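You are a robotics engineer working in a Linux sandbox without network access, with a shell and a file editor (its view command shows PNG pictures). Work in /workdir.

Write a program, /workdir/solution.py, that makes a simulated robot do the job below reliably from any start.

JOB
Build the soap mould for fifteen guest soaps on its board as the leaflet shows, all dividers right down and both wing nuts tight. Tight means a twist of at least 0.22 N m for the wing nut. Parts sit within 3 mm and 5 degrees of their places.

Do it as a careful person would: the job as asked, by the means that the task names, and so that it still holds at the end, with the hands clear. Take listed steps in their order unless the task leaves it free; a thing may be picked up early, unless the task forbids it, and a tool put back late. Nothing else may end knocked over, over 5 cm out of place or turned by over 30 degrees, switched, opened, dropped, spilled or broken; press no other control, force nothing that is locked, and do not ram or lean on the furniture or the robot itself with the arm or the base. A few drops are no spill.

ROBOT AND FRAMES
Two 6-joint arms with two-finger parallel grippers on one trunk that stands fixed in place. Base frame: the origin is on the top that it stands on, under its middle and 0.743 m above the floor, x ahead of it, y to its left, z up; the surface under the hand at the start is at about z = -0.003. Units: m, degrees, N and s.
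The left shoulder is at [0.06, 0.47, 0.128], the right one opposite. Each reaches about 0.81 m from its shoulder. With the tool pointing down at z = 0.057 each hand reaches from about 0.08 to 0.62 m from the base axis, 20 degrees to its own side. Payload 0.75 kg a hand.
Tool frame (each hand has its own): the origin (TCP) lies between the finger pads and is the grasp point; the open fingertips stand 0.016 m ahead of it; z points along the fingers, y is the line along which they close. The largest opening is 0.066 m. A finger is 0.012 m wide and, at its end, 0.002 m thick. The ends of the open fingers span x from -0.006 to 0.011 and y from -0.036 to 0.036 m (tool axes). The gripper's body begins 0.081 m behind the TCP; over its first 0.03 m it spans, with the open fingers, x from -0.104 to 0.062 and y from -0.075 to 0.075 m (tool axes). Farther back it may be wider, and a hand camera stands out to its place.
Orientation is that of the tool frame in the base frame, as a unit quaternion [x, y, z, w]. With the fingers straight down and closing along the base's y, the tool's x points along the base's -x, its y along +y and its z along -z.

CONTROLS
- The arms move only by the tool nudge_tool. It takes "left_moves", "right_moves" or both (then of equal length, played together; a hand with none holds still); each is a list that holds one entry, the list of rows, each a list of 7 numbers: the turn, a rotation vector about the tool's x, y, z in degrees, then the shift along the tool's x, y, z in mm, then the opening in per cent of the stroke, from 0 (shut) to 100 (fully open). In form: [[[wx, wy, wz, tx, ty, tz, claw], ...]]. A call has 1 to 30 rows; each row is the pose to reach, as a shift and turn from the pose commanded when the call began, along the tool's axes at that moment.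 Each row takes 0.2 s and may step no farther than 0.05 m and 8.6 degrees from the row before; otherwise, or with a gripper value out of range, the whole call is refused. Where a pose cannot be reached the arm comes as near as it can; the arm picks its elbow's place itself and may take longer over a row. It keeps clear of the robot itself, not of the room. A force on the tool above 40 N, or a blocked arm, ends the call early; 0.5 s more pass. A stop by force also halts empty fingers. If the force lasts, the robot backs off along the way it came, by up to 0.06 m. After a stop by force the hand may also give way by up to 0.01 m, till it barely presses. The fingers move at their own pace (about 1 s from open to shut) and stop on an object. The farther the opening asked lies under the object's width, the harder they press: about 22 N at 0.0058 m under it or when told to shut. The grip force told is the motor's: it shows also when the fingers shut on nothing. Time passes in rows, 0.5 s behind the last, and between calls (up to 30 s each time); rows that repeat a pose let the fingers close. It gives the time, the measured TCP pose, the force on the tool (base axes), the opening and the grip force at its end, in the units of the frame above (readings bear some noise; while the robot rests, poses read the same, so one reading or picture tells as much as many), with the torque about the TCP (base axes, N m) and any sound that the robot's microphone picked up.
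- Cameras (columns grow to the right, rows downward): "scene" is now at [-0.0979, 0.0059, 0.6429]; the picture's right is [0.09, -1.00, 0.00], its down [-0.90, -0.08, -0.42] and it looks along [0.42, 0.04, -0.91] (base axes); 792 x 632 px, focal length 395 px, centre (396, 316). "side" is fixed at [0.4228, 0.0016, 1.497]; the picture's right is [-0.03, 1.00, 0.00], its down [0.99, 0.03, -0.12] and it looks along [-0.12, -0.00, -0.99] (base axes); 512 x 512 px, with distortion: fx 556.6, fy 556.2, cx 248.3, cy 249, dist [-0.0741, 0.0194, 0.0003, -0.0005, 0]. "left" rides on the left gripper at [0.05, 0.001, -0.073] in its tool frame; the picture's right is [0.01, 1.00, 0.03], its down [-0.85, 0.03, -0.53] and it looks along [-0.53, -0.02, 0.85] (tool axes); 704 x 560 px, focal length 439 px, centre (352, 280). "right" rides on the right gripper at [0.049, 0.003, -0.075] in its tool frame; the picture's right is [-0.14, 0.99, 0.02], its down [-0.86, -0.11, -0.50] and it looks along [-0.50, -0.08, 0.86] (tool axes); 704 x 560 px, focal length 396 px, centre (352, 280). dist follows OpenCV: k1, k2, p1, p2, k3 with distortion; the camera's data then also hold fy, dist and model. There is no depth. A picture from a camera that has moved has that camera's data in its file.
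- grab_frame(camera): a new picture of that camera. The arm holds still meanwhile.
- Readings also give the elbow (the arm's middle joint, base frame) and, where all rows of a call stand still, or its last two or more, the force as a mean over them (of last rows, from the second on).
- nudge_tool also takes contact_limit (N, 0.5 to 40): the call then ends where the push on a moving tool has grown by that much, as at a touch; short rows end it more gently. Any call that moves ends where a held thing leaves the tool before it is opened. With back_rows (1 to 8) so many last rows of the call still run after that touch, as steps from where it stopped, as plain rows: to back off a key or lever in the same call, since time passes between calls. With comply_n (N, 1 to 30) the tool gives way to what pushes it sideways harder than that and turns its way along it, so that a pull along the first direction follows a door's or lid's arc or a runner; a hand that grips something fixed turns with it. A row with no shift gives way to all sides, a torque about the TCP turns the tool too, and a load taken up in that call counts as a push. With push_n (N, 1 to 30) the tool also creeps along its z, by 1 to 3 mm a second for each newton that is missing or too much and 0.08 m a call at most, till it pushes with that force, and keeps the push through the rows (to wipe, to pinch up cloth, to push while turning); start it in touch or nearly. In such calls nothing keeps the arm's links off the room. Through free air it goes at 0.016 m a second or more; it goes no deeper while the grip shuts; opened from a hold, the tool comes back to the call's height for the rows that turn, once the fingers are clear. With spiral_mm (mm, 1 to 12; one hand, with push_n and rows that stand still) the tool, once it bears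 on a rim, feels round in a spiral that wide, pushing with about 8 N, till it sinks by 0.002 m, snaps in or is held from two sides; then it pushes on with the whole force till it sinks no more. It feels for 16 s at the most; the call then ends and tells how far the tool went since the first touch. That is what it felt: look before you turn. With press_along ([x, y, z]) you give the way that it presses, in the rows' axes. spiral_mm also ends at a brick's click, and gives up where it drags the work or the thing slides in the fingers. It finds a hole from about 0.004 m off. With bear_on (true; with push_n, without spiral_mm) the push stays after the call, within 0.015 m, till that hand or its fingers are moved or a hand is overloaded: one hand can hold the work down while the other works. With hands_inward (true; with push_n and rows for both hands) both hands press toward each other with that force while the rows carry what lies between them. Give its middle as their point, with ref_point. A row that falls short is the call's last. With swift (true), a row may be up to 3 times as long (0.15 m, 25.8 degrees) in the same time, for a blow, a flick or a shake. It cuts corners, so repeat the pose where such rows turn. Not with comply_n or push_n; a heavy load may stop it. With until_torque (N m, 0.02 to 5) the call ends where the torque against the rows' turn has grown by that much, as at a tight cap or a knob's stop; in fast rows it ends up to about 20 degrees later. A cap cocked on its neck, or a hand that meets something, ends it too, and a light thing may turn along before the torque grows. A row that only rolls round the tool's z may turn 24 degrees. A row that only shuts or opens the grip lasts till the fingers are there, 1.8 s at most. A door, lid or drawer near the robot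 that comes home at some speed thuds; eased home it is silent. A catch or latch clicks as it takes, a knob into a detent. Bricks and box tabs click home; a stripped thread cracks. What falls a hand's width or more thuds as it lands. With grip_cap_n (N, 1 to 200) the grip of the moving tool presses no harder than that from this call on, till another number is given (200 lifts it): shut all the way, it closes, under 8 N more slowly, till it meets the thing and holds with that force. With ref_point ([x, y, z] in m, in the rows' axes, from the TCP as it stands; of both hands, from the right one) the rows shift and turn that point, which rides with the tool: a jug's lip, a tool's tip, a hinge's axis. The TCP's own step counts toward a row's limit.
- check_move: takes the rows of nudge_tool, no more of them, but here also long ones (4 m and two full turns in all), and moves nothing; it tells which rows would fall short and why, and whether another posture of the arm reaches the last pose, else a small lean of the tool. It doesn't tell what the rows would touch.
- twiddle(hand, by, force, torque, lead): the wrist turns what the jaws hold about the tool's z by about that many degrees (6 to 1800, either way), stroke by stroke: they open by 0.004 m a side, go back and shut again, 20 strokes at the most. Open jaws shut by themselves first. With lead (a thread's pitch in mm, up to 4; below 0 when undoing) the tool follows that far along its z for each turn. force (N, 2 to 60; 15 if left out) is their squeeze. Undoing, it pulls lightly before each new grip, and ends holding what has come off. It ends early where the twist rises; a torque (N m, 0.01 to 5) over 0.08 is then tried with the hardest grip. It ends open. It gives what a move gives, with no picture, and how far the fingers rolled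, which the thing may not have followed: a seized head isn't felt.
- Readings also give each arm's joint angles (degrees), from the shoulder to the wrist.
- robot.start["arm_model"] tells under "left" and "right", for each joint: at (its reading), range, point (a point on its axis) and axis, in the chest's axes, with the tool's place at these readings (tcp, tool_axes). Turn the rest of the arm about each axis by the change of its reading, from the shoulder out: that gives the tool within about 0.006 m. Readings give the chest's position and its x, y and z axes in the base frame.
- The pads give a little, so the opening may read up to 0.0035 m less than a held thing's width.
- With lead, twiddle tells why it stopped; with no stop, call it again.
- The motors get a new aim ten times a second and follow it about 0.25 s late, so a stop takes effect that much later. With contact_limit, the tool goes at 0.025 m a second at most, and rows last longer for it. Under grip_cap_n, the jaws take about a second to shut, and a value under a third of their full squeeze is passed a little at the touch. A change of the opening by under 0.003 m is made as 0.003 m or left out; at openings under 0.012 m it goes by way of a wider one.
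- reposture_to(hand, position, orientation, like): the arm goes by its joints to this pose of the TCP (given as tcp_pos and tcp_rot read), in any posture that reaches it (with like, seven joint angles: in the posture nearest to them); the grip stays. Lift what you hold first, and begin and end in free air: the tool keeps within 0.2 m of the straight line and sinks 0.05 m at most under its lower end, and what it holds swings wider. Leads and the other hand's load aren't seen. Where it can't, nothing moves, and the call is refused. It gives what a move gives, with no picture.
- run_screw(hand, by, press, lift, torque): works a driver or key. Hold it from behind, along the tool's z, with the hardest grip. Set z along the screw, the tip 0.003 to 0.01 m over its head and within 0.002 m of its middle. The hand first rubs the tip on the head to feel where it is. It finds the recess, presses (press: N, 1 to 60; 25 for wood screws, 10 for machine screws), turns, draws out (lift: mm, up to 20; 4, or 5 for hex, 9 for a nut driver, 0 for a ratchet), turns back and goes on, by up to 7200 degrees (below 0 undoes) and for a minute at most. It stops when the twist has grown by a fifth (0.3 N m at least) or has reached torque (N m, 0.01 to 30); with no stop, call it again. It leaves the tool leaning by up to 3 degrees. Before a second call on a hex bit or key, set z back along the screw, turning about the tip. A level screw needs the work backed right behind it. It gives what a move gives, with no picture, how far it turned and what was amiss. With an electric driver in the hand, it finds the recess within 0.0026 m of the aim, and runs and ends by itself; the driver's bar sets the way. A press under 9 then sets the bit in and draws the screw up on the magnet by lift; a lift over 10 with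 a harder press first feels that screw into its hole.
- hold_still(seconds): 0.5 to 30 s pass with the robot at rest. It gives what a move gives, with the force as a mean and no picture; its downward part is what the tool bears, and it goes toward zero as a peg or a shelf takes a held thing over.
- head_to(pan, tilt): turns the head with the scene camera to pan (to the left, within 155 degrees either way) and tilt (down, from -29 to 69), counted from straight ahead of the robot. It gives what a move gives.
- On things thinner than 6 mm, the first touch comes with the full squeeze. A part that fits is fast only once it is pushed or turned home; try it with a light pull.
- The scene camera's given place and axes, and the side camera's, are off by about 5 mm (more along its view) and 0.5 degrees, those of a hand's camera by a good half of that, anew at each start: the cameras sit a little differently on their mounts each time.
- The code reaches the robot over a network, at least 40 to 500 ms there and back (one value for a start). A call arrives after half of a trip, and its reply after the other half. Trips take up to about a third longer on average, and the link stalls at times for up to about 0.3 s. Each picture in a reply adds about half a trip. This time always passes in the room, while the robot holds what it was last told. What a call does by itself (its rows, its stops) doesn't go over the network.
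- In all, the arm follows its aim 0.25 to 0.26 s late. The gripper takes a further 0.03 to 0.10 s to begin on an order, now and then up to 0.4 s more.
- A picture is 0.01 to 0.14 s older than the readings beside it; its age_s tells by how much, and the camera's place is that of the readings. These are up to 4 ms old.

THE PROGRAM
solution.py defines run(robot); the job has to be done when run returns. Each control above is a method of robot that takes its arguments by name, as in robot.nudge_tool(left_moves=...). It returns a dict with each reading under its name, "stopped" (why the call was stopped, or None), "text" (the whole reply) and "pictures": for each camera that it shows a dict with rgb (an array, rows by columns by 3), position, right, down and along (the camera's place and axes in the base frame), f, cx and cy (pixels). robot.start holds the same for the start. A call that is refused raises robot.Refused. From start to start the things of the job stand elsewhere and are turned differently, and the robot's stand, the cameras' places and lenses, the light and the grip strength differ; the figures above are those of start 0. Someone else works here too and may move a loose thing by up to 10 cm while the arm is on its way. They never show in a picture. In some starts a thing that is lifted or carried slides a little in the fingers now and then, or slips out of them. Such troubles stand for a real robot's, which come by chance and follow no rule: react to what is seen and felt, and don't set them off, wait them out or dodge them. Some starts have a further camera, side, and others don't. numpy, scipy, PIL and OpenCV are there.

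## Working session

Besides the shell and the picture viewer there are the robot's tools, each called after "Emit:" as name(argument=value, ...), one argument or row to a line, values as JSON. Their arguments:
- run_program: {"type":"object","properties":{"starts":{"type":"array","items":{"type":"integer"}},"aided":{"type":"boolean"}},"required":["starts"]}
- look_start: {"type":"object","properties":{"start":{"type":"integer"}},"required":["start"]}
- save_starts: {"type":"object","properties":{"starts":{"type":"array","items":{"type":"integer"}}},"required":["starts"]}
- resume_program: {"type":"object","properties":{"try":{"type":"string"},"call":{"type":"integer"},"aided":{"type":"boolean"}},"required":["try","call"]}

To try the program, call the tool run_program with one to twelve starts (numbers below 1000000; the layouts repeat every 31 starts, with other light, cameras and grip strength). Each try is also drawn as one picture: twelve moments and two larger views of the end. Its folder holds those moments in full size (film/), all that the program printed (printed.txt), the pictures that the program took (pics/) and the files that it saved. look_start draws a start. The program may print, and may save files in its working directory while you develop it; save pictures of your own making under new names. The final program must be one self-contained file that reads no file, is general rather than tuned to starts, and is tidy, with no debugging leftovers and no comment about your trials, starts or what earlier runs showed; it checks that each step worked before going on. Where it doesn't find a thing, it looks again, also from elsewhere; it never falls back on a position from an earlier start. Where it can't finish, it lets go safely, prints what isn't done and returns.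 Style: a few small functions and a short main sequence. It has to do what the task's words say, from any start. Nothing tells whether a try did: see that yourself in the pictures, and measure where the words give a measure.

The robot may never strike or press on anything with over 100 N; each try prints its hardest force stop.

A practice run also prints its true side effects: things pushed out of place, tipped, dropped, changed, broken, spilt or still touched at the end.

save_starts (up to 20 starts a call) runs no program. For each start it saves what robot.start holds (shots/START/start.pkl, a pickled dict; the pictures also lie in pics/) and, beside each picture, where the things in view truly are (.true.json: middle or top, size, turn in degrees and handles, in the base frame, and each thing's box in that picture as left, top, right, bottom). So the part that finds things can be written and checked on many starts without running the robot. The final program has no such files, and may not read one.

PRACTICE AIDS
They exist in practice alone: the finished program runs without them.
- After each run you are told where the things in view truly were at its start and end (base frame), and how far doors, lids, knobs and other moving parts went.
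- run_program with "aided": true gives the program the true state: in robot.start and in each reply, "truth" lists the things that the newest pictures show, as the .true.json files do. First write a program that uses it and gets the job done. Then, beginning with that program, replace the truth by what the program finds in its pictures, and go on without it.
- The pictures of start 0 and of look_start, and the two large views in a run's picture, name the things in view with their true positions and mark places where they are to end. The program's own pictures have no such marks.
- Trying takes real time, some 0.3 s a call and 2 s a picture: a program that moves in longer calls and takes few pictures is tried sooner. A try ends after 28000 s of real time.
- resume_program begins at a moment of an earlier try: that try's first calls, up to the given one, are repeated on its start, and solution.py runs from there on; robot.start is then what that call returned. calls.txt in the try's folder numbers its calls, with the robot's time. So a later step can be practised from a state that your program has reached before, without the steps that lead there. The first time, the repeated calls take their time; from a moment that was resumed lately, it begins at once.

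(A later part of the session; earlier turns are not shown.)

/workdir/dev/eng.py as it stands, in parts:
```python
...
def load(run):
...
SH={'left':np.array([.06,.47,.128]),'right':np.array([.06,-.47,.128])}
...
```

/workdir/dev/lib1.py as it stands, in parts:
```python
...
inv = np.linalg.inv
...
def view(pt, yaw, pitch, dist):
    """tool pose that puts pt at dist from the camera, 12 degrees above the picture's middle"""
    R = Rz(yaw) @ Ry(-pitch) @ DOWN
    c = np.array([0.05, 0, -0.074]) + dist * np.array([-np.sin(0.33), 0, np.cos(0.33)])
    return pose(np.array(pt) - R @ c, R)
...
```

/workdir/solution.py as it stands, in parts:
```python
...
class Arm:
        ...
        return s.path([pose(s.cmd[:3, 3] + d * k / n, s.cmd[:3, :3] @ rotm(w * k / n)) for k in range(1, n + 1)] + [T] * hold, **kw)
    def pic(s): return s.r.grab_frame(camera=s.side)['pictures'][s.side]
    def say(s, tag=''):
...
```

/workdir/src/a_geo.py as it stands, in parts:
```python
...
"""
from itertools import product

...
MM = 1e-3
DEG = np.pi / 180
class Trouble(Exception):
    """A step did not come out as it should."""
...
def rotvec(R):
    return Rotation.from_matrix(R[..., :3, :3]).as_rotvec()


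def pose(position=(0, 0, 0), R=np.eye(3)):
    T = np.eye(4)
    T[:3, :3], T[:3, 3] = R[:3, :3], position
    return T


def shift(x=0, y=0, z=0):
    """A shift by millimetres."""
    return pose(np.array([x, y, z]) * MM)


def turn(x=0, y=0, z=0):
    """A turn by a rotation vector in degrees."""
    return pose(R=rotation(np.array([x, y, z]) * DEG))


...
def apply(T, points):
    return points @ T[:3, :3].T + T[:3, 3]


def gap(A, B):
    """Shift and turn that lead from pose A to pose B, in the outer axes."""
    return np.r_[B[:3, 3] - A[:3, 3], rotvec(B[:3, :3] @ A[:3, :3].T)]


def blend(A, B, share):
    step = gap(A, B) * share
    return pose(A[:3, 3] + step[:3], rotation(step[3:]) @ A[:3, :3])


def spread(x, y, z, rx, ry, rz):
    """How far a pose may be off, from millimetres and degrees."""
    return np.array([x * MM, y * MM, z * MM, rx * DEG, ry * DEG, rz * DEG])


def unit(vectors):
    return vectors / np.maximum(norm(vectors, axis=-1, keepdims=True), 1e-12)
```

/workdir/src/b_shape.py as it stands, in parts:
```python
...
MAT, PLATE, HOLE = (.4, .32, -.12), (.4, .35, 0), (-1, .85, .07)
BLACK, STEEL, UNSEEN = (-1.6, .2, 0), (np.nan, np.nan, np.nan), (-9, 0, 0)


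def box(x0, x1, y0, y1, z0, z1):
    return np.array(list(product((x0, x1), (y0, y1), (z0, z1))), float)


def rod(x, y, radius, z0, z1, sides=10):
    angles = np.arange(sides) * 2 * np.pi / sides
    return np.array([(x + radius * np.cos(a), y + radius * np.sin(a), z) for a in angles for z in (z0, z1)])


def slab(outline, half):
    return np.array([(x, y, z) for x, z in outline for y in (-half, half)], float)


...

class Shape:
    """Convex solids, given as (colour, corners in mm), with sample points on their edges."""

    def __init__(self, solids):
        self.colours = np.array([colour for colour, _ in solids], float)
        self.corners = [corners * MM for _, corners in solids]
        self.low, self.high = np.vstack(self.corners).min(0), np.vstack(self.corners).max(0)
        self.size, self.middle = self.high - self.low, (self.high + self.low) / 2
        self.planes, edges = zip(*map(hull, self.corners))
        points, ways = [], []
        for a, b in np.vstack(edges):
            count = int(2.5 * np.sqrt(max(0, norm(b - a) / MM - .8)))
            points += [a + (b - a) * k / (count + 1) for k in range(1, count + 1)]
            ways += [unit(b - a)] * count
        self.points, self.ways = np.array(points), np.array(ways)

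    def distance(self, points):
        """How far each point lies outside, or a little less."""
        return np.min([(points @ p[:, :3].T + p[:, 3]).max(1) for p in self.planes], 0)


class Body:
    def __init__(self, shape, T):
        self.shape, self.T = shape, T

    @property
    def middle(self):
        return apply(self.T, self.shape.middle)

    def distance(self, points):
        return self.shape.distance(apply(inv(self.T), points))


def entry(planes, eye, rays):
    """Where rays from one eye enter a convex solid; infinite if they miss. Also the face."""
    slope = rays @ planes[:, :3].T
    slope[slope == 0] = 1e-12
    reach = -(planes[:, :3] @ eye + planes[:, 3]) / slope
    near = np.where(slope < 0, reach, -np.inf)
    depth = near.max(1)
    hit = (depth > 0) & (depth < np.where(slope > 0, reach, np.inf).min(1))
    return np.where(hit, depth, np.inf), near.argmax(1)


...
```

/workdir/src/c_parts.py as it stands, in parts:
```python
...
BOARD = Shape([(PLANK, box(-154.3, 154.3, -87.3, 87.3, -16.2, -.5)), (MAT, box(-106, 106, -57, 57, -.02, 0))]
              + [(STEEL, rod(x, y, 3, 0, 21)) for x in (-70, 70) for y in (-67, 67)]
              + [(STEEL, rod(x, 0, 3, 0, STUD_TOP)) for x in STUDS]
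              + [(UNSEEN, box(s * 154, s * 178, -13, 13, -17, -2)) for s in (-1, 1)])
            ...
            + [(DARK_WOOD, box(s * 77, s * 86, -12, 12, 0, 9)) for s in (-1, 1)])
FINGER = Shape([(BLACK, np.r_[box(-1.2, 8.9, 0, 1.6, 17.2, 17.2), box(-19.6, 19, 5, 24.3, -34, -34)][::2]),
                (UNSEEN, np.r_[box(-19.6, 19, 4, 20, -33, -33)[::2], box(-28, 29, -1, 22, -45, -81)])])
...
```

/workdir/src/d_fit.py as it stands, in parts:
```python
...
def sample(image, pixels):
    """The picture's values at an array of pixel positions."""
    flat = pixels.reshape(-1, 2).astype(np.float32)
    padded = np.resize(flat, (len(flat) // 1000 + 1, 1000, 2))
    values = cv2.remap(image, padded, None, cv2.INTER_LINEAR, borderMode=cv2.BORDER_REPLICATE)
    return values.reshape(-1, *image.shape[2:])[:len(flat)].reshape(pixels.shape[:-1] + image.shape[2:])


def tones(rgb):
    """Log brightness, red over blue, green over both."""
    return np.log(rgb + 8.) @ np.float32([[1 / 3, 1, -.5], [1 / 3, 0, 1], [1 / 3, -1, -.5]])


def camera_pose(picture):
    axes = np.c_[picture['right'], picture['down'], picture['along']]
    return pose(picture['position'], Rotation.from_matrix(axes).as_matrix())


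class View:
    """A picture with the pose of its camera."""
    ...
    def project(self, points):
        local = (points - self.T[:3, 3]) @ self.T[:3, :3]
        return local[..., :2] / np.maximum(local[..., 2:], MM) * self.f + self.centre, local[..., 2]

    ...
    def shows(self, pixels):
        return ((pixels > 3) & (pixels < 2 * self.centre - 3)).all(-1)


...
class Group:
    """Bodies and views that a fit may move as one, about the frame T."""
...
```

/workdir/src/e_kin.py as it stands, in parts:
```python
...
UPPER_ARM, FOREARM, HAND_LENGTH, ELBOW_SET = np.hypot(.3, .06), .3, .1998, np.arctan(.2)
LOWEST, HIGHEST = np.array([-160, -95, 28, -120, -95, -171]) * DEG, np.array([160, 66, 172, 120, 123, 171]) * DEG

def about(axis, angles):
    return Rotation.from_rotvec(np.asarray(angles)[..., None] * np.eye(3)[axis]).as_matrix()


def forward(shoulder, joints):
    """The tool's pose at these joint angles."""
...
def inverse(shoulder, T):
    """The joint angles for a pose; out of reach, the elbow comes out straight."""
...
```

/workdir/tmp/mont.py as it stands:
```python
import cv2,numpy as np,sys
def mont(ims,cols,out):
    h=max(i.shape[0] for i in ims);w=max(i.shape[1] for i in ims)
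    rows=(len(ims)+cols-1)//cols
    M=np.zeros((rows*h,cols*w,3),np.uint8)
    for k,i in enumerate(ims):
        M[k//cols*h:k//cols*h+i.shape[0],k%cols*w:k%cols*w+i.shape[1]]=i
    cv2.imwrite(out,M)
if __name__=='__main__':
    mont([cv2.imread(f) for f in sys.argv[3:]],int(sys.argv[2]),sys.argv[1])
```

View /workdir/tmp/m.png

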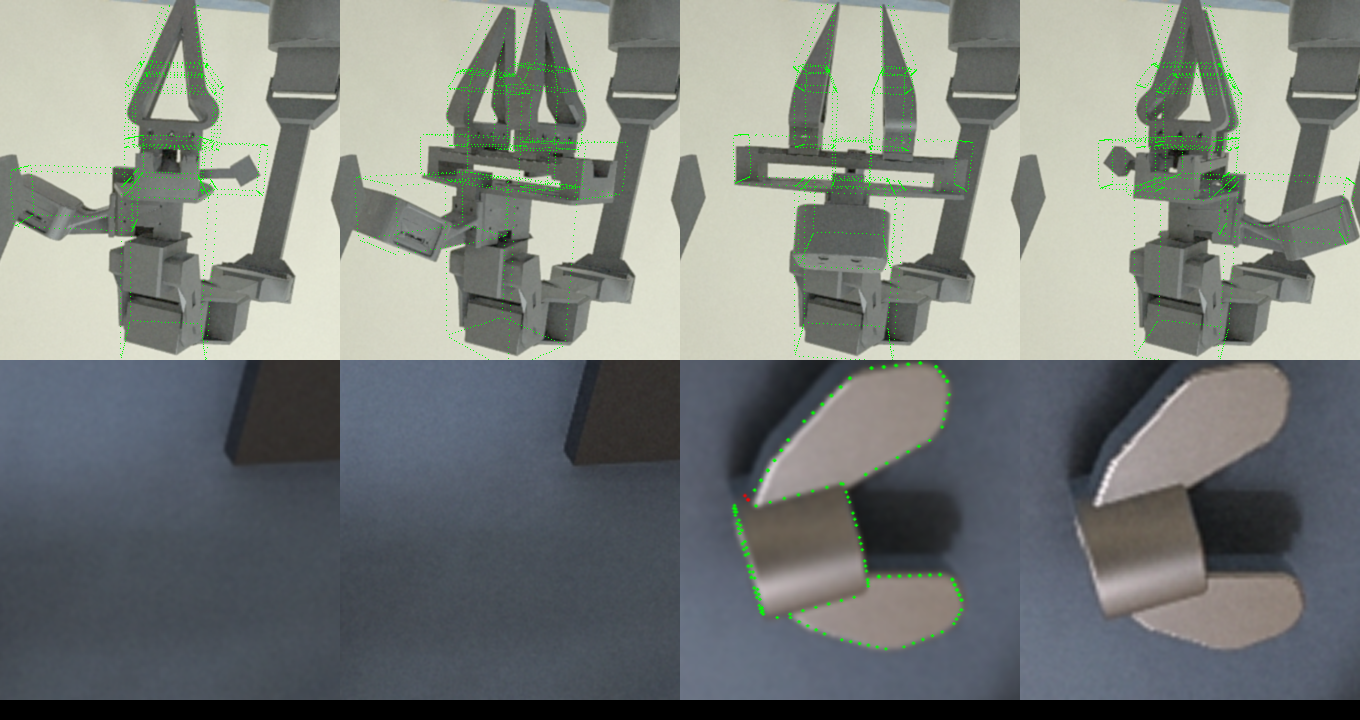

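```bash
cd /workdir && python3 - <<'E'
s=open('src/c_parts.py').read()
i=s.index('FINGER = ')
s=s[:i]+'''WING = [(6, 1), (14, 6.6), (18, 13), (17.3, 19), (14.2, 20.7), (9.5, 19.4), (6, 10.5)]
NUT = Shape([(STEEL, rod(0, 0, 6.5, 0, 10.3, 14))] + [(STEEL, slab(np.multiply(WING, (s, 1)), 1.2)) for s in (-1, 1)])
RACK_SLOT = Shape([(UNSEEN, box(-42, 42, s * 2, s * 20, -4, 19)) for s in (-1, 1)])
LEAFLET = Shape([(UNSEEN, np.r_[box(-220, 220, 0, 200, 0, 0), box(-220, 220, 185, 200, 270, 270)][::2])])
MAST = Shape([(UNSEEN, rod(0, 0, 55, 0, 40)), (UNSEEN, np.r_[rod(0, 0, 35, 0, 0), rod(-60, 0, 35, 400, 400)][::2])])
FINGER = Shape([(BLACK, np.r_[box(-1.2, 8.9, 0, 1.6, 17.2, 17.2), box(-19.6, 19, 5, 24.3, -34, -34)][::2]),
                (UNSEEN, np.r_[box(-19.6, 19, 4, 20, -33, -33)[::2], box(-28, 28, 0, 23, -58, -80)])])
HAND = Shape([(UNSEEN, box(-24, 22, -75, 75, -106, -80)), (UNSEEN, box(22, 62, -13, 13, -100, -80)),
              (UNSEEN, box(-106, 20, -24, 24, -150, -97)), (UNSEEN, rod(0, 0, 44, -228, -135, 8))])
LINK = Shape([(UNSEEN, rod(0, 0, 38, 0, 300, 6))])


'''
open('src/c_parts.py','w').write(s)
s=open('src/b_shape.py').read()
a=s.index('class Shape');b=s.index('def entry')
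s=s[:a]+'''class Shape:
    """Convex solids, given as (colour, corners in mm), with sample points on their edges."""

    def __init__(self, solids):
        self.colours = np.array([colour for colour, _ in solids], float)
        self.corners = [corners * MM for _, corners in solids]
        low, high = np.vstack(self.corners).min(0), np.vstack(self.corners).max(0)
        self.size, self.middle, self.radius = high - low, (high + low) / 2, norm(high - low) / 2
        self.planes, edges = zip(*map(hull, self.corners))
        samples = []
        for colour, own_edges in zip(self.colours, edges):
            for a, b in own_edges:
                count = int(2.5 * np.sqrt(max(0, norm(b - a) / MM - .8)))
                samples += [(a + (b - a) * k / (count + 1), unit(b - a), colour) for k in range(1, count + 1)]
        self.points, self.ways, self.paints = np.swapaxes(samples, 0, 1)

    def distance(self, points):
        """How near the nearest of the points comes, up to AMPLE; below zero if it lies inside."""
        points = points[(abs(points - self.middle) - self.size / 2).max(1) < AMPLE]
        if not len(points):
            return AMPLE
        return min(AMPLE, *((points @ p[:, :3].T + p[:, 3]).max(1).min() for p in self.planes))


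class Body:
    def __init__(self, shape, T):
        self.shape, self.T = shape, T

    @property
    def middle(self):
        return apply(self.T, self.shape.middle)

    @property
    def points(self):
        return apply(self.T, self.shape.points)


def clearance(bodies, others):
    """The least distance between two lists of bodies, up to AMPLE."""
    least, middles = AMPLE, np.array([other.middle for other in others]).reshape(-1, 3)
    for body in bodies:
        for other, apart in zip(others, norm(middles - body.middle, axis=1)):
            if apart < body.shape.radius + other.shape.radius + least:
                T = inv(other.T) @ body.T
                least = min(least, other.shape.distance(apply(T, body.shape.points)),
                            body.shape.distance(apply(inv(T), other.shape.points)))
    return least


'''+s[b:]
s=s.replace("(-9, 0, 0)\n","(-9, 0, 0)\nAMPLE = 30 * MM\n")
open('src/b_shape.py','w').write(s)
E
cat > src/d_zfind.py <<'E'
# ---------------------------------------------------------------- finding things

def outline(view, bodies):
    """The pixels that these bodies cover."""
    mask = np.zeros(view.rgb.shape[:2], np.uint8)
    for body in bodies:
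        for corners in body.shape.corners:
            spots, far = view.project(apply(body.T, corners))
            if far.min() > 2 * MM:
                cv2.fillConvexPoly(mask, cv2.convexHull(spots.round().astype(np.int32)), 1)
    return mask > 0


class Clues:
    """Where a picture shows wood, something pale or anything but the table, and where it has edges."""

    def __init__(self, view, known):
        self.view, self.known = view, known
        tone = tones(view.rgb)
        lit = tone[..., 0] > np.percentile(tone[..., 0], 90) - 1.1
        table = np.median(tone[lit & (tone[..., 1] <= np.percentile(tone[lit, 1], 20))], axis=0)
        light, warm, _ = np.moveaxis(tone - table, -1, 0)
        black = (light < -.75) & (warm < .6)
        kinds = [warm > .5, (warm > .13) & (warm < .7), (warm > .13) | (light > .35)]
        self.hidden = black | outline(view, known)
        self.kinds = np.float32([np.where(self.hidden, .5, kind) for kind in kinds])
        dx, dy = (cv2.Sobel(tone, -1, *order, scale=.25) for order in ((1, 0), (0, 1)))
        steps = [((dy * np.cos(a) - dx * np.sin(a)) ** 2).sum(2) for a in np.arange(8) * np.pi / 8]
        whole = (dx ** 2 + dy ** 2).sum(2)
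        self.edges = np.float32([(step / (whole + .07 ** 2)) ** 3 for step in steps])

    def rate(self, maps, shape, poses, count):
        """How well colours and edges bear out each pose, judged by so many of the shape's points."""
        usable = np.flatnonzero(~(shape.paints[:, 0] < -5))
        some = np.random.default_rng(0).permutation(usable)[:count]
        warm = shape.paints[some, 1]
        kind = np.where(np.isnan(warm), 2, warm < .5)
        points, ahead = (np.einsum('kij,nj->kni', poses[:, :3, :3], p, optimize=True) + poses[:, None, :3, 3]
                         for p in (shape.points[some], shape.points[some] + MM * shape.ways[some]))
        pixels = self.view.project(points)[0]
        along = self.view.project(ahead)[0] - pixels
        slant = np.round(np.arctan2(along[..., 1], along[..., 0]) * 8 / np.pi).astype(int) % 8
        shown = self.view.shows(pixels)
        u, v = np.moveaxis(np.where(shown[..., None], pixels + .5, 0).astype(int), -1, 0)
        return np.where(shown, maps[kind, v, u] * (1 + maps[3 + slant, v, u]), .5).mean(1)

    def guesses(self, shape, rest, near, radius):
        """Poses of a shape that lies like rest, turned any way, within radius of near; the likeliest first."""
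        pixel = self.view.project(near)[1] / self.view.f
        step = max(1.5 * pixel, shape.radius / 40)
        grid = np.mgrid[-radius:radius:step, -radius:radius:step].reshape(2, -1).T
        grid = grid[norm(grid, axis=1) < radius] + near[:2]
        grid = np.c_[grid, np.full(len(grid), apply(rest, shape.middle)[2])]
        spots = self.view.project(grid)[0]
        grid = grid[self.view.shows(spots) & (sample(self.kinds[2], spots) > .7)]
        turns = about(2, np.linspace(0, 2 * np.pi, 2 * int(2 * shape.radius / step), endpoint=False)) @ rest[:3, :3]
        poses = np.tile(np.eye(4, dtype=np.float32), (len(grid), len(turns), 1, 1))
        poses[..., :3, :3], poses[..., :3, 3] = turns, grid[:, None] - turns @ shape.middle
        poses = poses.reshape(-1, 4, 4)
        slack = cv2.getStructuringElement(cv2.MORPH_ELLIPSE, (2 * round(.6 * step / pixel) + 1,) * 2)
        maps = np.array([cv2.GaussianBlur(cv2.dilate(m, slack), (0, 0), .5 * step / pixel) for m in (*self.kinds, *self.edges)])
        for count, kept in ((6, 30000), (40, 2500), (300, 2500)):
            scores = np.concatenate([self.rate(maps, shape, some, count) for some in np.array_split(poses, len(poses) // 20000 + 1)])
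            poses = poses[np.argsort(-scores)[:kept]]
        return poses.astype(float), np.sort(scores)[::-1]


E
cat > dev/f1.py <<'E'
from eng import *
out={};ims=[]
for i in range(31):
    r=pickle.load(open(f'/workdir/shots/{i}/start.pkl','rb'));p=r['pictures']['scene'];w=View(p,camera_pose(p))
    t=time.time();c=Clues(w,[]);t1=time.time()
    P,S=c.guesses(BOARD,shift(z=13),np.array([.3,0,0]),.3);t2=time.time()
    b=Body(BOARD,P[0]);s=fit([w],[b],[Group([b],b.T,spread(5,5,8,.01,.01,2))],[],(6,3,2))
    print(i,S[0].round(2),s,b.T[:3,3]/MM,(rotvec(b.T)[2]/DEG).round(1),round(t1-t,2),round(t2-t1,2));out[i]=b.T
pickle.dump(out,open('/workdir/tmp/boards2.pkl','wb'))
E
cd dev && OMP_NUM_THREADS=1 python3 f1.py
```

```text
0 1.67 (array([0.99]), array([576.8])) [284.71  -0.17  17.87] -88.4 0.18 0.96
1 1.55 (array([0.99]), array([571.8])) [285.14 -21.37  15.55] -92.4 0.14 0.94
2 1.5 (array([0.97]), array([551.4])) [289.05  95.72   4.1 ] -91.5 0.13 0.9
3 1.71 (array([0.99]), array([567.8])) [265.16   9.5   16.07] -81.3 0.13 1.0
4 1.66 (array([0.99]), array([572.2])) [309.43 -66.58   7.76] -84.0 0.13 0.84
5 1.52 (array([0.99]), array([547.])) [269.63 -75.14   9.39] -81.2 0.13 0.91
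6 1.53 (array([0.99]), array([564.4])) [277.67  35.83  11.08] -100.2 0.13 1.01
7 1.42 (array([0.99]), array([563.6])) [322.27  53.5    7.86] -94.5 0.13 0.84
8 1.69 (array([0.98]), array([580.])) [298.08  56.82   9.98] -81.5 0.13 0.88
9 1.71 (array([0.97]), array([571.4])) [ 302.72 -173.88   10.31] -97.3 0.13 0.73
10 1.46 (array([0.98]), array([547.4])) [340.92 -38.86   9.59] -86.1 0.13 0.82
11 1.68 (array([0.98]), array([570.])) [329.29  -5.5    8.73] -96.6 0.13 0.89
12 1.52 (array([0.95]), array([558.6])) [327.25  18.98  11.7 ] -81.4 0.13 0.84
13 1.46 (array([0.99]), array([566.2])) [296.86 -33.41  15.17] 104.1 0.13 0.88
14 1.5 (array([0.99]), array([560.])) [332.05 -36.28  14.49] -91.6 0.13 0.85
15 1.44 (array([0.98]), array([549.6])) [321.04  54.66   6.29] -92.9 0.13 0.84
16 1.51 (array([0.95]), array([547.8])) [266.4  -52.28  17.37] 102.6 0.14 0.83
17 1.54 (array([0.99]), array([561.8])) [297.76 -30.72   6.94] -89.9 0.12 0.88
18 1.51 (array([0.81]), array([555.4])) [282.76 -59.74  10.75] -94.2 0.13 0.87
19 1.5 (array([0.99]), array([573.6])) [298.94  32.56  19.92] -99.5 0.13 0.87
20 1.53 (array([0.98]), array([575.8])) [266.48  19.69   8.02] -87.8 0.13 0.97
21 1.53 (array([0.98]), array([552.2])) [271.26  27.85   9.89] -83.5 0.13 0.95
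22 1.55 (array([0.98]), array([545.8])) [313.27 -18.61  17.  ] -84.3 0.12 0.92
23 1.49 (array([0.98]), array([567.8])) [276.49 -58.74   8.35] 81.8 0.13 0.85
24 1.49 (array([0.98]), array([551.8])) [313.94 -73.66  11.28] 94.0 0.13 0.78
25 1.64 (array([0.98]), array([576.6])) [297.39  -8.63   6.  ] -91.8 0.12 0.86
26 1.49 (array([1.]), array([554.4])) [351.84 100.7   11.05] -99.2 0.12 0.77
27 1.51 (array([1.]), array([572.])) [251.93   5.74  23.95] -77.7 0.12 0.88
28 1.66 (array([0.99]), array([576.])) [ 263.08 -114.81    5.08] 87.0 0.13 0.82
29 1.71 (array([0.97]), array([571.])) [299.73  12.94  14.04] -98.0 0.13 0.89
30 1.51 (array([0.95]), array([561.8])) [261.83 -16.52   7.49] -96.2 0.12 0.96
```

```bash
cd /workdir && python3 - <<'E'
s=open('src/e_kin.py').read()
s=s.replace("np.array([-160, -95, 28, -120, -95, -171]) * DEG, np.array([160, 66, 172, 120, 123, 171]) * DEG","np.array([-165, -95, 26, -130, 10, -171]) * DEG, np.array([165, 66, 172, 130, 123, 171]) * DEG")
s+='''def strain(joints):
    """How awkward a posture is; infinite beyond the joints' ranges."""
    margin = np.minimum(joints - LOWEST, HIGHEST - joints)
    cost = (np.maximum(0, 1 - margin / (np.array([30, 10, 25, 70, 25, 20]) * DEG)) ** 2).sum(-1)
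    return np.where(margin.min(-1) > 0, cost, np.inf)


'''
open('src/e_kin.py','w').write(s)
E
cat > src/f_arm.py <<'E'
OPEN, MIRROR = 66, np.diag([1., -1, 1, 1])
HOME = np.array([0, -20, 95, 0, 105, 0]) * DEG


def fingers(T, opening):
    return [Body(FINGER, T @ side @ shift(y=opening / 2)) for side in (np.eye(4), MIRROR)]


class Arm:
    """One arm. Its poses and joint angles are true ones: the readings plus what the cameras found amiss."""

    def __init__(self, cell, side):
        self.cell, self.side = cell, side
        self.told_shoulder = self.shoulder = np.array([.06, .47 if side == 'left' else -.47, .128])
        self.usual_offsets = self.offsets = np.zeros(6)
        self.mount = inv(self.told_pose) @ camera_pose(cell.reading['pictures'][side])
        self.sent, self.sure = None, False  # the joint angles last commanded, and whether they are known exactly
        self.lead = np.array([0, -1.35, -.4, 0, 0, 0]) * DEG  # what the command needs against gravity
        self.band = np.array([.2, 1.15, .6, .2, .2, .2]) * DEG  # and what against friction
        self.claw, self.load, self.grip = OPEN, None, None

    def read(self, name):
        return self.cell.reading[f'{self.side}_{name}']

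    @property
    def told_pose(self):
        return pose(self.read('tcp_pos'), Rotation.from_quat(self.read('tcp_rot')).as_matrix())

    @property
    def told_joints(self):
        return inverse(self.told_shoulder, self.told_pose)

    @property
    def joints(self):
        return self.told_joints + self.offsets

    @property
    def T(self):
        return forward(self.shoulder, self.joints)

    @property
    def opening(self):
        return self.read('opening') / MM

    @property
    def other(self):
        return next(arm for arm in self.cell.arms if arm is not self)

    def solve(self, T):
        return inverse(self.shoulder, T)

    def bodies(self, joints=None, opening=None):
        """Two fingers, the hand and the forearm."""
        joints = self.joints if joints is None else joints
        T = forward(self.shoulder, joints)
        forearm = forward(self.shoulder, joints * [1, 1, 1, 0, 0, 0]) @ pose((0, 0, -FOREARM - HAND_LENGTH))
        return fingers(T, self.opening if opening is None else opening) + [Body(HAND, T), Body(LINK, forearm)]

    def room(self, joints):
        """How far the arm and its load would be from everything else."""
        moving = self.bodies(joints)
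        if self.load:
            moving.append(Body(self.load.shape, forward(self.shoulder, joints) @ self.grip))
        return self.cell.room(moving, self.other.bodies(), self.load)

    def send(self, commands, claws, **options):
        """Plays commanded joint angles, putting in rows where a step is too long."""
        rows, stopped = [], None
        for before, after, claw in zip([self.sent, *commands], commands, claws):
            poses = forward(self.told_shoulder, np.linspace(before, after, 5))
            step = 4 * max(max(norm(g[:3]) / .04, norm(g[3:]) / (7.5 * DEG)) for g in map(gap, poses, poses[1:]))
            rows += [(joints, claw) for joints in np.linspace(before, after, int(step) + 2)[1:]]
        while rows and not stopped:
            (joints, claws), rows = zip(*rows[:30]), rows[30:]
            steps = inv(forward(self.told_shoulder, self.sent)) @ forward(self.told_shoulder, np.array(joints))
            moves = np.c_[rotvec(steps) / DEG, steps[:, :3, 3] / MM, np.clip(np.array(claws) / OPEN, 0, 1) * 100]
            stopped = self.cell.call('nudge_tool', **{f'{self.side}_moves': [moves.tolist()]}, **options)
            self.sent, self.claw = joints[-1], claws[-1]
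        if stopped:
            self.sent, self.sure = self.told_joints + self.lead, False
        return stopped

    def drive(self, path, claw=None, touching=False):
        """Goes through these joint angles, with the command ahead by what friction and gravity take."""
        before = self.told_joints
        path = np.array(path) - self.offsets
        ways = np.sign(np.diff([before, *path], axis=0).round(5))
        commands = [self.sent]
        for start, end, way in zip([before, *path], path, ways):
            lead = self.lead + way * self.band
            commands += [start + lead] * int(abs(start + lead - commands[-1]).max() > .5 * DEG) + [end + lead]
        commands = commands[1:] + commands[-1:] * 2
        stopped = self.send(commands, [self.claw if claw is None else claw] * len(commands))
        if stopped:
            raise Trouble(f'the {self.side} arm was stopped: {stopped}')
        if not touching:
            ahead = self.sent - self.told_joints
            moved = (abs(self.told_joints - before) > .12 * DEG) & (ways[-1] != 0)
            self.lead = np.where(moved, ahead - ways[-1] * self.band, np.clip(self.lead, ahead - self.band, ahead + self.band))

    def line(self, goal, step=.02, **options):
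        """Takes the tool straight to a pose."""
        start = self.T
        count = int(norm(gap(start, goal) * [1, 1, 1, .15, .15, .15]) / step) + 1
        self.drive([self.solve(blend(start, goal, (k + 1) / count)) for k in range(count)], **options)

    def route(self, goal):
        """Joint angles on a free way to the goal: direct, in an arch, or by way of the rest posture."""
        start, routes = self.joints, []
        for first, last in ((0, 0), (8, 8), (0, 20), (20, 0), (20, 20), (35, 35)):
            routes.append([start, start - [0, first * DEG, 0, 0, 0, 0], goal - [0, last * DEG, 0, 0, 0, 0], goal])
        routes += [[*r[:2], np.r_[start[0], HOME[1:5], start[5]], np.r_[goal[0], HOME[1:5], goal[5]], *r[2:]] for r in routes]
        wanted, best = min(20 * MM, self.room(start) - 2 * MM, self.room(goal) - 2 * MM), (-1, None)
        for stations in routes:
            path = np.vstack([np.linspace(a, b, int(np.ceil(norm((b - a) * [1, 1, 1, .5, .5, .4]) / (3.5 * DEG))) + 1)[1:]
                              for a, b in zip(stations, stations[1:])] + [goal])[:-1]
            room = min(map(self.room, path), default=AMPLE)
            best = max(best, (room, path), key=lambda pair: pair[0])
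            if room >= wanted:
                break
        if best[0] < min(wanted - 3 * MM, 4 * MM):
            raise Trouble(f'the {self.side} arm has no free way')
        return best[1]

    def travel(self, goal, claw=None):
        path = self.route(goal)
        self.drive(path if len(path) else [goal], claw)

    def park(self):
        """Goes to the rest posture; if the command is in doubt, it is set anew there."""
        self.offsets = self.usual_offsets
        if self.sent is not None and abs(self.joints - HOME).max() > 8 * DEG:
            self.travel(HOME)
        if not self.sure:
            T, signs = forward(self.told_shoulder, HOME), [-1, 1, 1, -1, 1, -1] if self.side == 'left' else 1
            self.cell.call('reposture_to', hand=self.side, position=T[:3, 3].tolist(),
                           orientation=Rotation.from_matrix(T[:3, :3]).as_quat().tolist(),
                           like=np.insert(HOME * signs / DEG, 2, 0).tolist())
            self.sent, self.sure = HOME, True

    def set_claw(self, claw):
        self.send([self.sent] * 5, [claw] * 5)

    def view(self):
        return View(self.cell.picture(self.side), self.T @ self.mount)

    def seen_at(self, view):
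        """Takes over the pose that a fit has found for this hand's camera."""
        self.offsets = self.solve(view.T @ inv(self.mount)) - self.told_joints


class Cell:
    """The robot, and what it knows of the things on the table."""

    def __init__(self, robot):
        self.robot, self.reading = robot, robot.start
        self.arms = [Arm(self, side) for side in ('left', 'right')]
        self.table, self.board = 0, None
        self.mould, self.loose, self.fixtures = [], [], [Body(MAST, np.eye(4))]

    def call(self, control, **arguments):
        self.reading = getattr(self.robot, control)(**arguments)
        for arm in self.arms:
            if arm.load:
                arm.load.T = arm.T @ arm.grip
        return self.reading['stopped']

    def picture(self, camera):
        return self.robot.grab_frame(camera=camera)['pictures'][camera]

    def overview(self, pan=0):
        self.call('head_to', pan=pan, tilt=64)
        picture = self.picture('scene')
        return View(picture, camera_pose(picture))

    def things(self, *apart):
        return [body for body in self.mould + self.loose + self.fixtures if body not in apart]

    def hands(self):
        return [body for arm in self.arms for body in arm.bodies()]

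    def room(self, bodies, extra=(), apart=None):
        """How far these bodies are from the table and the things, apart from one."""
        return min(min(body.points[:, 2].min() for body in bodies) - self.table,
                   clearance(bodies, [*self.things(apart), *extra]))


E
cat > src/g_look.py <<'E'
# ---------------------------------------------------------------- looking

def viewpoints(arm, target, distances, elevations, rolls=(0, 180)):
    """Postures that show the target above the fingertips, each with its azimuth, elevation, roll and distance."""
    choices = np.array(list(product(range(0, 360, 15), elevations, rolls, distances)), float)
    azimuth, elevation, roll = choices.T[:3] * DEG
    sight = about(2, azimuth) @ about(1, np.pi / 2 + elevation) @ about(2, roll)
    T = np.tile(np.eye(4), (len(choices), 1, 1))
    T[:, :3, :3] = sight @ about(1, 17 * DEG)
    T[:, :3, 3] = target - sight[..., 2] * choices[:, 3:] - T[:, :3, :3] @ arm.mount[:3, 3]
    joints = arm.solve(T)
    reached = np.isfinite(strain(joints))
    return joints[reached], choices[reached]


def find_board(cell):
    for pan in (0, 15, -15):
        view = cell.overview(pan)
        poses, _ = Clues(view, []).guesses(BOARD, shift(z=BOARD_HEIGHT), np.array([.3, 0, 0]), .4)
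        for T in poses[:1]:
            board = Body(BOARD, T @ turn(z=0 if T[1, 0] > 0 else 180))
            share, _ = fit([view], [board], [Group([board], board.T, spread(5, 5, 8, 0, 0, 2))], (), (6, 3, 2))
            if share[0] > .6:
                cell.board, cell.mould, cell.table = board, [board], board.T[2, 3] - BOARD_HEIGHT * MM
                return
    raise Trouble('the board is not in sight')


def fit_mount(arm, views):
    """Finds how the camera sits on the hand from the outline of the fingers, which all its pictures share."""
    light = tones(np.max([view.rgb for view in views], axis=0))[..., 0]
    view, pair = copy(views[0]), fingers(np.eye(4), arm.opening)
    view.T = arm.mount
    dark = light < np.median(light[outline(view, pair)]) + .7
    group = Group([view], arm.mount, spread(2, 2, 3, .15, .15, .15))
    view.rgb = cv2.GaussianBlur(np.float32(np.where(dark[..., None], [30] * 3, [150] * 3)), (0, 0), 1)
    fit([view], pair, [group], (), (30, 16, 8))
    view.rgb = np.mean([view.rgb for view in views], axis=0)
    fit([view], pair, [group], (), (4, 2))
    arm.mount = view.T


def fit_offsets(arm, views, readings):
    """Finds the errors of the joints' readings and of the shoulder's place that explain where the camera was."""
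    def misses(errors):
        cameras = forward(arm.told_shoulder + errors[6:], np.array(readings) + errors[:6]) @ arm.mount
        gaps = [gap(T, view.T) / spread(1, 1, 1.5, .15, .15, .15) for T, view in zip(cameras, views)]
        return np.r_[np.ravel(gaps), errors[:6] / (3 * DEG), errors[6:] / (10 * MM)]
    errors = least_squares(misses, np.zeros(9), loss='soft_l1', f_scale=2).x
    arm.usual_offsets = arm.offsets = errors[:6]
    arm.shoulder = arm.told_shoulder + errors[6:]


def calibrate(arm):
    """Looks at the board from postures far apart to learn where the hand truly is."""
    board, views, readings = arm.cell.board, [], []
    postures, _ = viewpoints(arm, board.T[:3, 3], (.26, .32, .38), (40, 55, 70, 85), (0, 90, 180, 270))
    tips = forward(arm.shoulder, postures)[:, :3, 3]
    postures = postures[(strain(postures) < .15) & (tips[:, 2] > .16) & (tips[:, 0] < board.T[0, 3] + .08) & (tips[:, 0] > .16)]
    novelty = 1 / (1 + norm(postures - np.median(postures, axis=0), axis=1)) + 99
    for _ in range(14):
        joints = postures[novelty.argmax()]
        novelty = np.minimum(novelty, norm((postures - joints) * [1, 1, 1, .5, 1, .3], axis=1))
        if arm.room(joints) < AMPLE:
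            continue
        arm.travel(joints)
        view = arm.view()
        for T in Clues(view, []).guesses(BOARD, board.T, board.T[:3, 3], .09)[0][:1]:
            view.T = board.T @ turn(z=0 if T[1, 0] > 0 else 180) @ inv(T) @ view.T
        share, count = fit([view], [board], [Group([view], board.T, spread(10, 10, 20, 4, 4, 3))], arm.bodies()[:2], (28, 18, 10, 5, 2))
        if share[0] > .7 and count[0] > 150:
            views.append(view)
            readings.append(arm.told_joints)
            fit_offsets(arm, views, readings)
        if len(views) == 7:
            break
    if len(views) < 3:
        raise Trouble(f'the {arm.side} camera does not make out the board')
    fit_mount(arm, views)
    fit_offsets(arm, views, readings)


def measure_friction(arm):
    """Moves every joint to and fro; it trails its command by the friction, once on either side."""
    middle, ahead = arm.sent, []
    for way in (1, -1):
        stations = [middle + way * k * DEG * np.array([1, -1, 1, 1, 1, 1]) for k in (-1.5, -2.5, -2.5, -1, 0, 1, 1.5, 1.5, 1.5)]
        arm.send(stations, [OPEN] * len(stations))
        ahead.append(arm.sent - arm.told_joints)
    arm.lead, arm.band = np.mean(ahead, axis=0), abs(ahead[0] - ahead[1]) / 2


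E
sed -i 's/^from itertools import product/from copy import copy\nfrom itertools import product/' src/a_geo.py
cat > dev/foot.py <<'E'

# ---- dev
import pickle, time, traceback
np.set_printoptions(precision=2, suppress=True, linewidth=220)
NOTES = open('notes.txt', 'w', buffering=1)
def note(*a): print('[%d]' % LOG.n, *a, file=NOTES)
def sh(g): return np.r_[g[:3] / MM, g[3:] / DEG].round(2)
class Log:
    def __init__(s, robot):
        s.r = robot; s.start = robot.start; s.Refused = robot.Refused; s.log = []; s.n = 0; s.truth = robot.start.get('truth')
        s.add('start', {}, robot.start)
    def add(s, name, kw, r):
        d = dict(r); d['pictures'] = {k: {a: b for a, b in v.items() if a != 'rgb'} for k, v in r['pictures'].items()}
        s.log.append(dict(name=name, kw=kw, r=d))
    def __getattr__(s, name):
        def f(**kw):
            r = getattr(s.r, name)(**kw); s.add(name, kw, r); s.n += 1
            if name == 'grab_frame': s.truth = r.get('truth'); s.log[-1]['state'] = state()
            if r.get('stopped'): note('STOPPED', r['stopped'])
            return r
        return f
SHAPES = {k: v for k, v in list(globals().items()) if isinstance(v, Shape)}
def name_of(b): return next(k for k, v in SHAPES.items() if v is b.shape)
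def state():
    c = CELL
    d = dict(table=c.table, **{k: [(name_of(b), b.T.copy()) for b in getattr(c, k)] for k in ('mould', 'loose', 'fixtures')})
    d['arms'] = [{k: (c.loose.index(v) if v in c.loose else None) if k == 'load' else copy(v) for k, v in vars(a).items() if k != 'cell'} for a in c.arms]
    return d
_init = Cell.__init__
def init(self, robot):
    global CELL
    CELL = self; _init(self, robot)
Cell.__init__ = init
_drive = Arm.drive
def drive(self, path, *a, **k):
    b = self.told_joints
    _drive(self, path, *a, **k)
    LOG.log[-1]['drive'] = dict(side=self.side, before=b, path=np.array(path) - self.offsets, sent=self.sent, after=self.told_joints, band=self.band, lead=self.lead, k=k)
Arm.drive = drive
_run = globals().get('run')
def run(robot):
    global LOG
    LOG = Log(robot); t = time.time()
    try: globals().get('main', _run)(LOG)
    except Exception: note(traceback.format_exc()); print(traceback.format_exc()[-400:])
    finally:
        LOG.log[-1]['end'] = state(); note('wall', round(time.time() - t), 'cpu', round(time.process_time()), 'clock', CELL.reading['clock'])
        pickle.dump(LOG.log, open('log.pkl', 'wb'))
E
cat > dev/m1.py <<'E'
_fo = fit_offsets
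def fit_offsets(arm, views, readings):
    _fo(arm, views, readings)
    G = np.array([sh(gap(forward(arm.shoulder, q + arm.offsets) @ arm.mount, v.T)) for v, q in zip(views, readings)])
    note(arm.side, len(views), 'off', arm.offsets / DEG, (arm.shoulder - arm.told_shoulder) / MM, 'rms', np.sqrt((G ** 2).mean(0)))
def main(robot):
    cell = Cell(robot)
    for arm in cell.arms: arm.park()
    find_board(cell); truth = robot.truth
    for arm in cell.arms:
        X = arm.mount
        calibrate(arm); measure_friction(arm); note('mount', sh(gap(X, arm.mount)), 'band', arm.band / DEG, 'lead', arm.lead / DEG, 'q', arm.joints / DEG)
        seen = set()
        for t in truth:
            c = np.array(t['centre'])
            if t['name'].split()[-1] not in ('wall', 'divider', 'bar', 'nut') or (c[1] > 0) != (arm.side == 'left'): continue
            if 'divider' in t['name'] and t['name'] in seen: continue
            seen.add(t['name'])
            c = c + arm.shoulder - arm.told_shoulder
            d = .17 + max(t['size']) * .25
            Q, ch = viewpoints(arm, c, (d, d + .04), (55, 70, 85))
            yaw = t['yaw'] + (90 if 'bar' in t['name'] else 0)
            cost = strain(Q) + abs(np.cos((ch[:, 0] - yaw) * DEG)) * ('nut' not in t['name']) + (ch[:, 1] - 55) / 60 + ch[:, 3] * 10 + 9 * (forward(arm.shoulder, Q)[:, 0, 3] > max(.42, c[0]))
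            for k in np.argsort(cost)[:30]:
                if arm.room(Q[k]) > .02:
                    arm.travel(Q[k]); arm.view(); robot.log[-1]['target'] = t; break
            else: note('no view', t)
        arm.park()
E
cat > build.sh <<'E'
#!/bin/sh
# build.sh [dev main file]
cd /workdir
cat src/*.py > solution.py
if [ -n "$1" ]; then cat dev/foot.py "$@" >> solution.py; fi
python3 -m py_compile solution.py && wc -l solution.py
E
chmod +x build.sh; ./build.sh dev/m1.py; cd dev; python3 -c "
from eng import *
print(forward(SH['left'],HOME))
r=pickle.load(open('/workdir/shots/0/start.pkl','rb'));print(r['arm_model']['left']['range'])"
```

```text
821 solution.py
[[-1.    0.   -0.    0.3 ]
 [ 0.    1.    0.    0.47]
 [-0.    0.   -1.    0.31]
 [ 0.    0.    0.    1.  ]]
[[-175.0, 175.0], [-104.0, 70.0], [0.0, 0.0], [2.0, 178.0], [-175.0, 175.0], [-105.0, 126.0], [-175.0, 175.0]]
```

Emit:
run_program(
  starts=[0,9],
  aided=true,
)

```text
start 0: the program ran to its end; ended at 245 s after 76 calls; force stops 0; side effects: none; picture: runs/007_start0/film.png
truly, at the start (base frame, m): long wall middle [0.265, 0.217, 0.019], turned -2.0 degrees; end wall middle [0.42, 0.001, 0.019], turned 78.0 degrees; long wall middle [0.339, 0.278, 0.019], turned 10.0 degrees; end wall middle [0.413, -0.164, 0.019], turned 31.0 degrees; long divider middle [0.316, -0.226, 0.027], turned 1.0 degrees; long divider middle [0.316, -0.262, 0.027], turned 1.0 degrees; short divider middle [0.317, -0.298, 0.027], turned 1.0 degrees; short divider middle [0.318, -0.334, 0.027], turned 1.0 degrees; short divider middle [0.318, -0.37, 0.027], turned 1.0 degrees; short divider middle [0.319, -0.406, 0.027], turned 1.0 degrees; clamp bar middle [0.364, 0.357, 0.007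], turned 95.0 degrees; clamp bar middle [0.308, 0.469, 0.007], turned 76.0 degrees; wing nut middle [0.111, 0.342, 0.003], turned -139.0 degrees; wing nut middle [0.186, 0.316, 0.003], turned 96.0 degrees; leaflet middle [0.618, 0.03, 0.129], turned -85.0 degrees; cornflower jar middle [0.603, -0.378, 0.053], turned -115.0 degrees
truly, at the end (base frame, m): long wall middle [0.265, 0.217, 0.019], turned -2.0 degrees; end wall middle [0.42, 0.001, 0.019], turned 78.0 degrees; long wall middle [0.339, 0.278, 0.019], turned 10.0 degrees; end wall middle [0.413, -0.164, 0.019], turned 31.0 degrees; long divider middle [0.316, -0.226, 0.027], turned 1.0 degrees; long divider middle [0.316, -0.262, 0.027], turned 1.0 degrees; short divider middle [0.317, -0.298, 0.027], turned 1.0 degrees; short divider middle [0.318, -0.334, 0.027], turned 1.0 degrees; short divider middle [0.318, -0.37, 0.027], turned 1.0 degrees; short divider middle [0.319, -0.406, 0.027], turned 1.0 degrees; clamp bar middle [0.364, 0.357, 0.007], turned 95.0 degrees; clamp bar middle [0.308, 0.469, 0.007], turned 76.0 degrees; wing nut middle [0.111, 0.342, 0.003], turned -139.0 degrees; wing nut middle [0.186, 0.316, 0.003], turned 96.0 degrees; cornflower jar middle [0.603, -0.378, 0.053], turned -115.0 degrees

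start 9: the program ran to its end; ended at 210 s after 66 calls; force stops 0; side effects: none; picture: runs/007_start9/film.png
truly, at the start (base frame, m): long wall middle [0.219, 0.333, 0.015], turned 14.0 degrees; end wall middle [0.455, -0.127, 0.015], turned -114.0 degrees; long wall middle [0.459, 0.105, 0.015], turned -1.0 degrees; end wall middle [0.379, -0.341, 0.015], turned 32.0 degrees; long divider middle [0.301, -0.399, 0.022], turned -7.0 degrees; long divider middle [0.296, -0.434, 0.022], turned -7.0 degrees; short divider middle [0.292, -0.47, 0.022], turned -7.0 degrees; short divider middle [0.288, -0.506, 0.022], turned -7.0 degrees; short divider middle [0.283, -0.541, 0.022], turned -7.0 degrees; short divider middle [0.279, -0.577, 0.022], turned -7.0 degrees; clamp bar middle [0.407, 0.158, 0.003], turned -94.0 degrees; clamp bar middle [0.438, 0.236, 0.003], turned 107.0 degrees; wing nut middle [0.261, 0.043, -0.001], turned -151.0 degrees; wing nut middle [0.261, 0.186, -0.001], turned 108.0 degrees
truly, at the end (base frame, m): long wall middle [0.219, 0.333, 0.015], turned 14.0 degrees; end wall middle [0.455, -0.127, 0.015], turned -114.0 degrees; long wall middle [0.459, 0.105, 0.015], turned -1.0 degrees; end wall middle [0.379, -0.341, 0.015], turned 32.0 degrees; long divider middle [0.301, -0.399, 0.022], turned -7.0 degrees; long divider middle [0.296, -0.434, 0.022], turned -7.0 degrees; short divider middle [0.292, -0.47, 0.022], turned -7.0 degrees; short divider middle [0.288, -0.506, 0.022], turned -7.0 degrees; short divider middle [0.283, -0.541, 0.022], turned -7.0 degrees; short divider middle [0.279, -0.577, 0.022], turned -7.0 degrees; clamp bar middle [0.407, 0.158, 0.003], turned -94.0 degrees; clamp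 bar middle [0.438, 0.236, 0.003], turned 107.0 degrees; wing nut middle [0.261, 0.043, -0.001], turned -151.0 degrees; wing nut middle [0.261, 0.186, -0.001], turned 108.0 degrees
    ~~~~~~~~~~~~~~~~~~~~~~~^^^^^^^^^^^^^^^^^^^^^^^^^^^^^^^^^^^^^
  File "solution.py", line 418, in guesses
    slack = cv2.getStructuringElement(cv2.MORPH_ELLIPSE, (2 * round(.6 * step / pixel) + 1,) * 2)
cv2.error: OpenCV(4.12.0) /io/opencv/modules/imgproc/src/filterengine.hpp:367: error: (-215:Assertion failed) anchor.inside(Rect(0, 0, ksize.width, ksize.height)) in function 'normalizeAnchor'
```

```bash
cd /workdir; cat runs/007*/notes.txt
```

```text
[6] left 1 off [-0.87 -0.07 -0.3   4.36  0.72 -0.13] [-0.61 -2.64  2.24] rms [0.01 0.03 0.05 0.01 0.01 0.  ]
[9] left 2 off [-0.71  0.16  0.81  4.21 -0.44 -0.12] [-1.95 -3.99  9.52] rms [0.07 1.7  0.28 0.12 0.23 0.05]
[13] left 3 off [-0.9  -0.55  0.7   4.6   0.35 -0.07] [-1.63 -6.27  4.97] rms [1.38 1.25 1.17 0.24 0.44 0.15]
[15] left 4 off [-0.82 -0.54  0.74  4.57  0.49 -0.04] [-2.07 -6.36  4.59] rms [1.1  1.2  1.43 0.35 0.35 0.22]
[18] left 5 off [-0.94 -0.52  0.69  4.49  0.64 -0.1 ] [-1.57 -6.35  4.41] rms [1.23 1.22 1.31 0.36 0.33 0.2 ]
[22] left 6 off [-1.03 -0.45  0.68  4.53  0.68 -0.23] [-1.48 -5.76  4.79] rms [1.32 1.2  1.14 0.35 0.31 0.18]
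[24] left 7 off [-0.91 -0.35  0.53  4.51  0.64 -0.08] [-2.21 -5.57  4.2 ] rms [1.28 1.14 1.22 0.32 0.34 0.2 ]
[24] left 7 off [-0.81 -0.2   0.35  4.44  0.67 -0.02] [-2.79 -4.46  5.39] rms [0.38 0.26 0.48 0.19 0.21 0.05]
[26] mount [-0.55  1.67  1.82 -0.15 -0.29 -0.02] band [0.22 0.99 0.4  0.26 0.27 0.25] lead [-0.04 -1.2  -0.36 -0.15  0.02  0.04] q [-25.22  16.84  92.4  -51.97  85.68   8.73]
[47] right 1 off [ 1.59  0.63 -0.86 -5.5  -0.39  4.57] [-5.1   6.94  0.34] rms [0.05 0.07 0.01 0.01 0.01 0.01]
[50] right 2 off [ 1.86  0.58  0.13 -5.46 -1.42  5.01] [-3.46  6.27  4.97] rms [0.51 0.51 0.17 0.15 0.03 0.03]
[54] right 3 off [ 1.92  0.48 -0.22 -5.47 -0.98  4.93] [-3.48  6.32  2.52] rms [0.75 0.41 0.04 0.11 0.1  0.07]
[57] right 4 off [ 1.94  0.22  0.07 -5.42 -1.    4.95] [-2.14  6.36  2.33] rms [1.03 1.99 0.94 0.1  0.1  0.06]
[60] right 5 off [ 1.95  0.13  0.1  -5.39 -0.97  4.91] [-2.47  6.9   2.11] rms [1.95 1.88 1.   0.11 0.09 0.07]
[64] right 6 off [ 1.94  0.11  0.14 -5.38 -0.97  4.92] [-3.    6.52  2.24] rms [2.09 1.88 0.95 0.1  0.1  0.07]
[66] right 7 off [ 2.01  0.12  0.12 -5.42 -0.96  5.  ] [-2.25  6.63  2.31] rms [2.22 1.91 0.91 0.11 0.1  0.07]
[66] right 7 off [ 2.03  0.29  0.03 -5.41 -1.04  4.63] [-2.73  3.9   6.05] rms [0.83 0.6  0.66 0.08 0.12 0.11]
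[68] mount [-2.84 -0.27  3.5   0.14  0.15  0.35] band [0.12 1.   0.46 0.21 0.25 0.04] lead [-0.07 -1.39 -0.13  0.27 -0.06 -0.28] q [ 22.68  16.72  93.09  49.06  85.68 -12.02]
[76] wall 159 cpu 13 clock 244.9
[6] left 1 off [ 0.29  0.63 -0.81  0.98 -0.19 -1.09] [-1.63 -3.81 -0.2 ] rms [0.02 0.04 0.   0.   0.   0.01]
[8] left 2 off [-0.52  0.27 -0.14  1.66 -0.28 -2.3 ] [ 0.15 -3.8  -0.29] rms [4.4  0.51 0.9  0.03 0.07 0.06]
[12] left 3 off [-0.73  0.56 -0.37  1.62 -0.51 -2.43] [-0.03 -2.08  0.27] rms [4.04 0.8  0.96 0.18 0.06 0.09]
[16] left 4 off [-0.71 -0.05  0.31  1.64 -0.54 -2.45] [-0.51 -4.4  -1.63] rms [3.7  1.03 1.29 0.16 0.08 0.09]
[20] left 5 off [-0.8  -0.05  0.33  1.61 -0.62 -2.51] [ 0.49 -4.25 -1.78] rms [3.33 1.21 1.22 0.13 0.11 0.12]
[22] left 6 off [-0.84  0.11  0.19  1.67 -0.66 -2.55] [ 1.19 -3.97 -0.78] rms [3.23 1.81 1.54 0.13 0.14 0.11]
[24] left 7 off [-0.8  -0.16  0.49  1.63 -0.64 -2.48] [ 2.06 -4.82 -0.99] rms [3.59 1.98 1.56 0.15 0.15 0.12]
[24] left 7 off [-0.72  0.01  0.41  1.57 -0.78 -2.2 ] [ 1.65 -2.18  3.66] rms [0.47 0.41 0.45 0.13 0.15 0.08]
[26] mount [-2.53  2.65  4.47 -0.29  0.24 -0.24] band [0.11 1.27 0.33 0.11 0.29 0.17] lead [ 0.02 -1.42 -0.65  0.25  0.17  0.21] q [-90.43  33.08  56.89  27.25  72.28 -64.54]
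[43] right 1 off [-0.89 -0.76 -0.07  2.09  1.45 -1.87] [ 3.54 -4.75  2.99] rms [0.03 0.05 0.07 0.   0.01 0.  ]
[46] right 2 off [-1.23 -0.13  0.16  2.03  0.59 -2.22] [-0.36 -6.19  7.51] rms [0.07 0.03 0.19 0.05 0.07 0.01]
[49] right 3 off [-1.24 -0.11  0.1   1.95  0.65 -2.25] [-0.41 -5.31  7.32] rms [0.18 1.34 0.26 0.08 0.11 0.03]
[62] right 4 off [-1.17 -0.15  0.26  1.97  0.61 -2.12] [-0.39 -4.45  8.45] rms [0.47 1.74 0.79 0.08 0.09 0.06]
[66] Traceback (most recent call last):
  File "solution.py", line 789, in run
    try: globals().get('main', _run)(LOG)
         ~~~~~~~~~~~~~~~~~~~~~~~~~~~^^^^^
  File "solution.py", line 805, in main
    calibrate(arm); measure_friction(arm); note('mount', sh(gap(X, arm.mount)), 'band', arm.band / DEG, 'lead', arm.lead / DEG, 'q', arm.joints / DEG)
    ~~~~~~~~~^^^^^
  File "solution.py", line 721, in calibrate
    for T in Clues(view, []).guesses(BOARD, board.T, board.T[:3, 3], .09)[0][:1]:
             ~~~~~~~~~~~~~~~~~~~~~~~^^^^^^^^^^^^^^^^^^^^^^^^^^^^^^^^^^^^^
  File "solution.py", line 418, in guesses
    slack = cv2.getStructuringElement(cv2.MORPH_ELLIPSE, (2 * round(.6 * step / pixel) + 1,) * 2)
cv2.error: OpenCV(4.12.0) /io/opencv/modules/imgproc/src/filterengine.hpp:367: error: (-215:Assertion failed) anchor.inside(Rect(0, 0, ksize.width, ksize.height)) in function 'normalizeAnchor'


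[66] wall 139 cpu 12 clock 210.2
```

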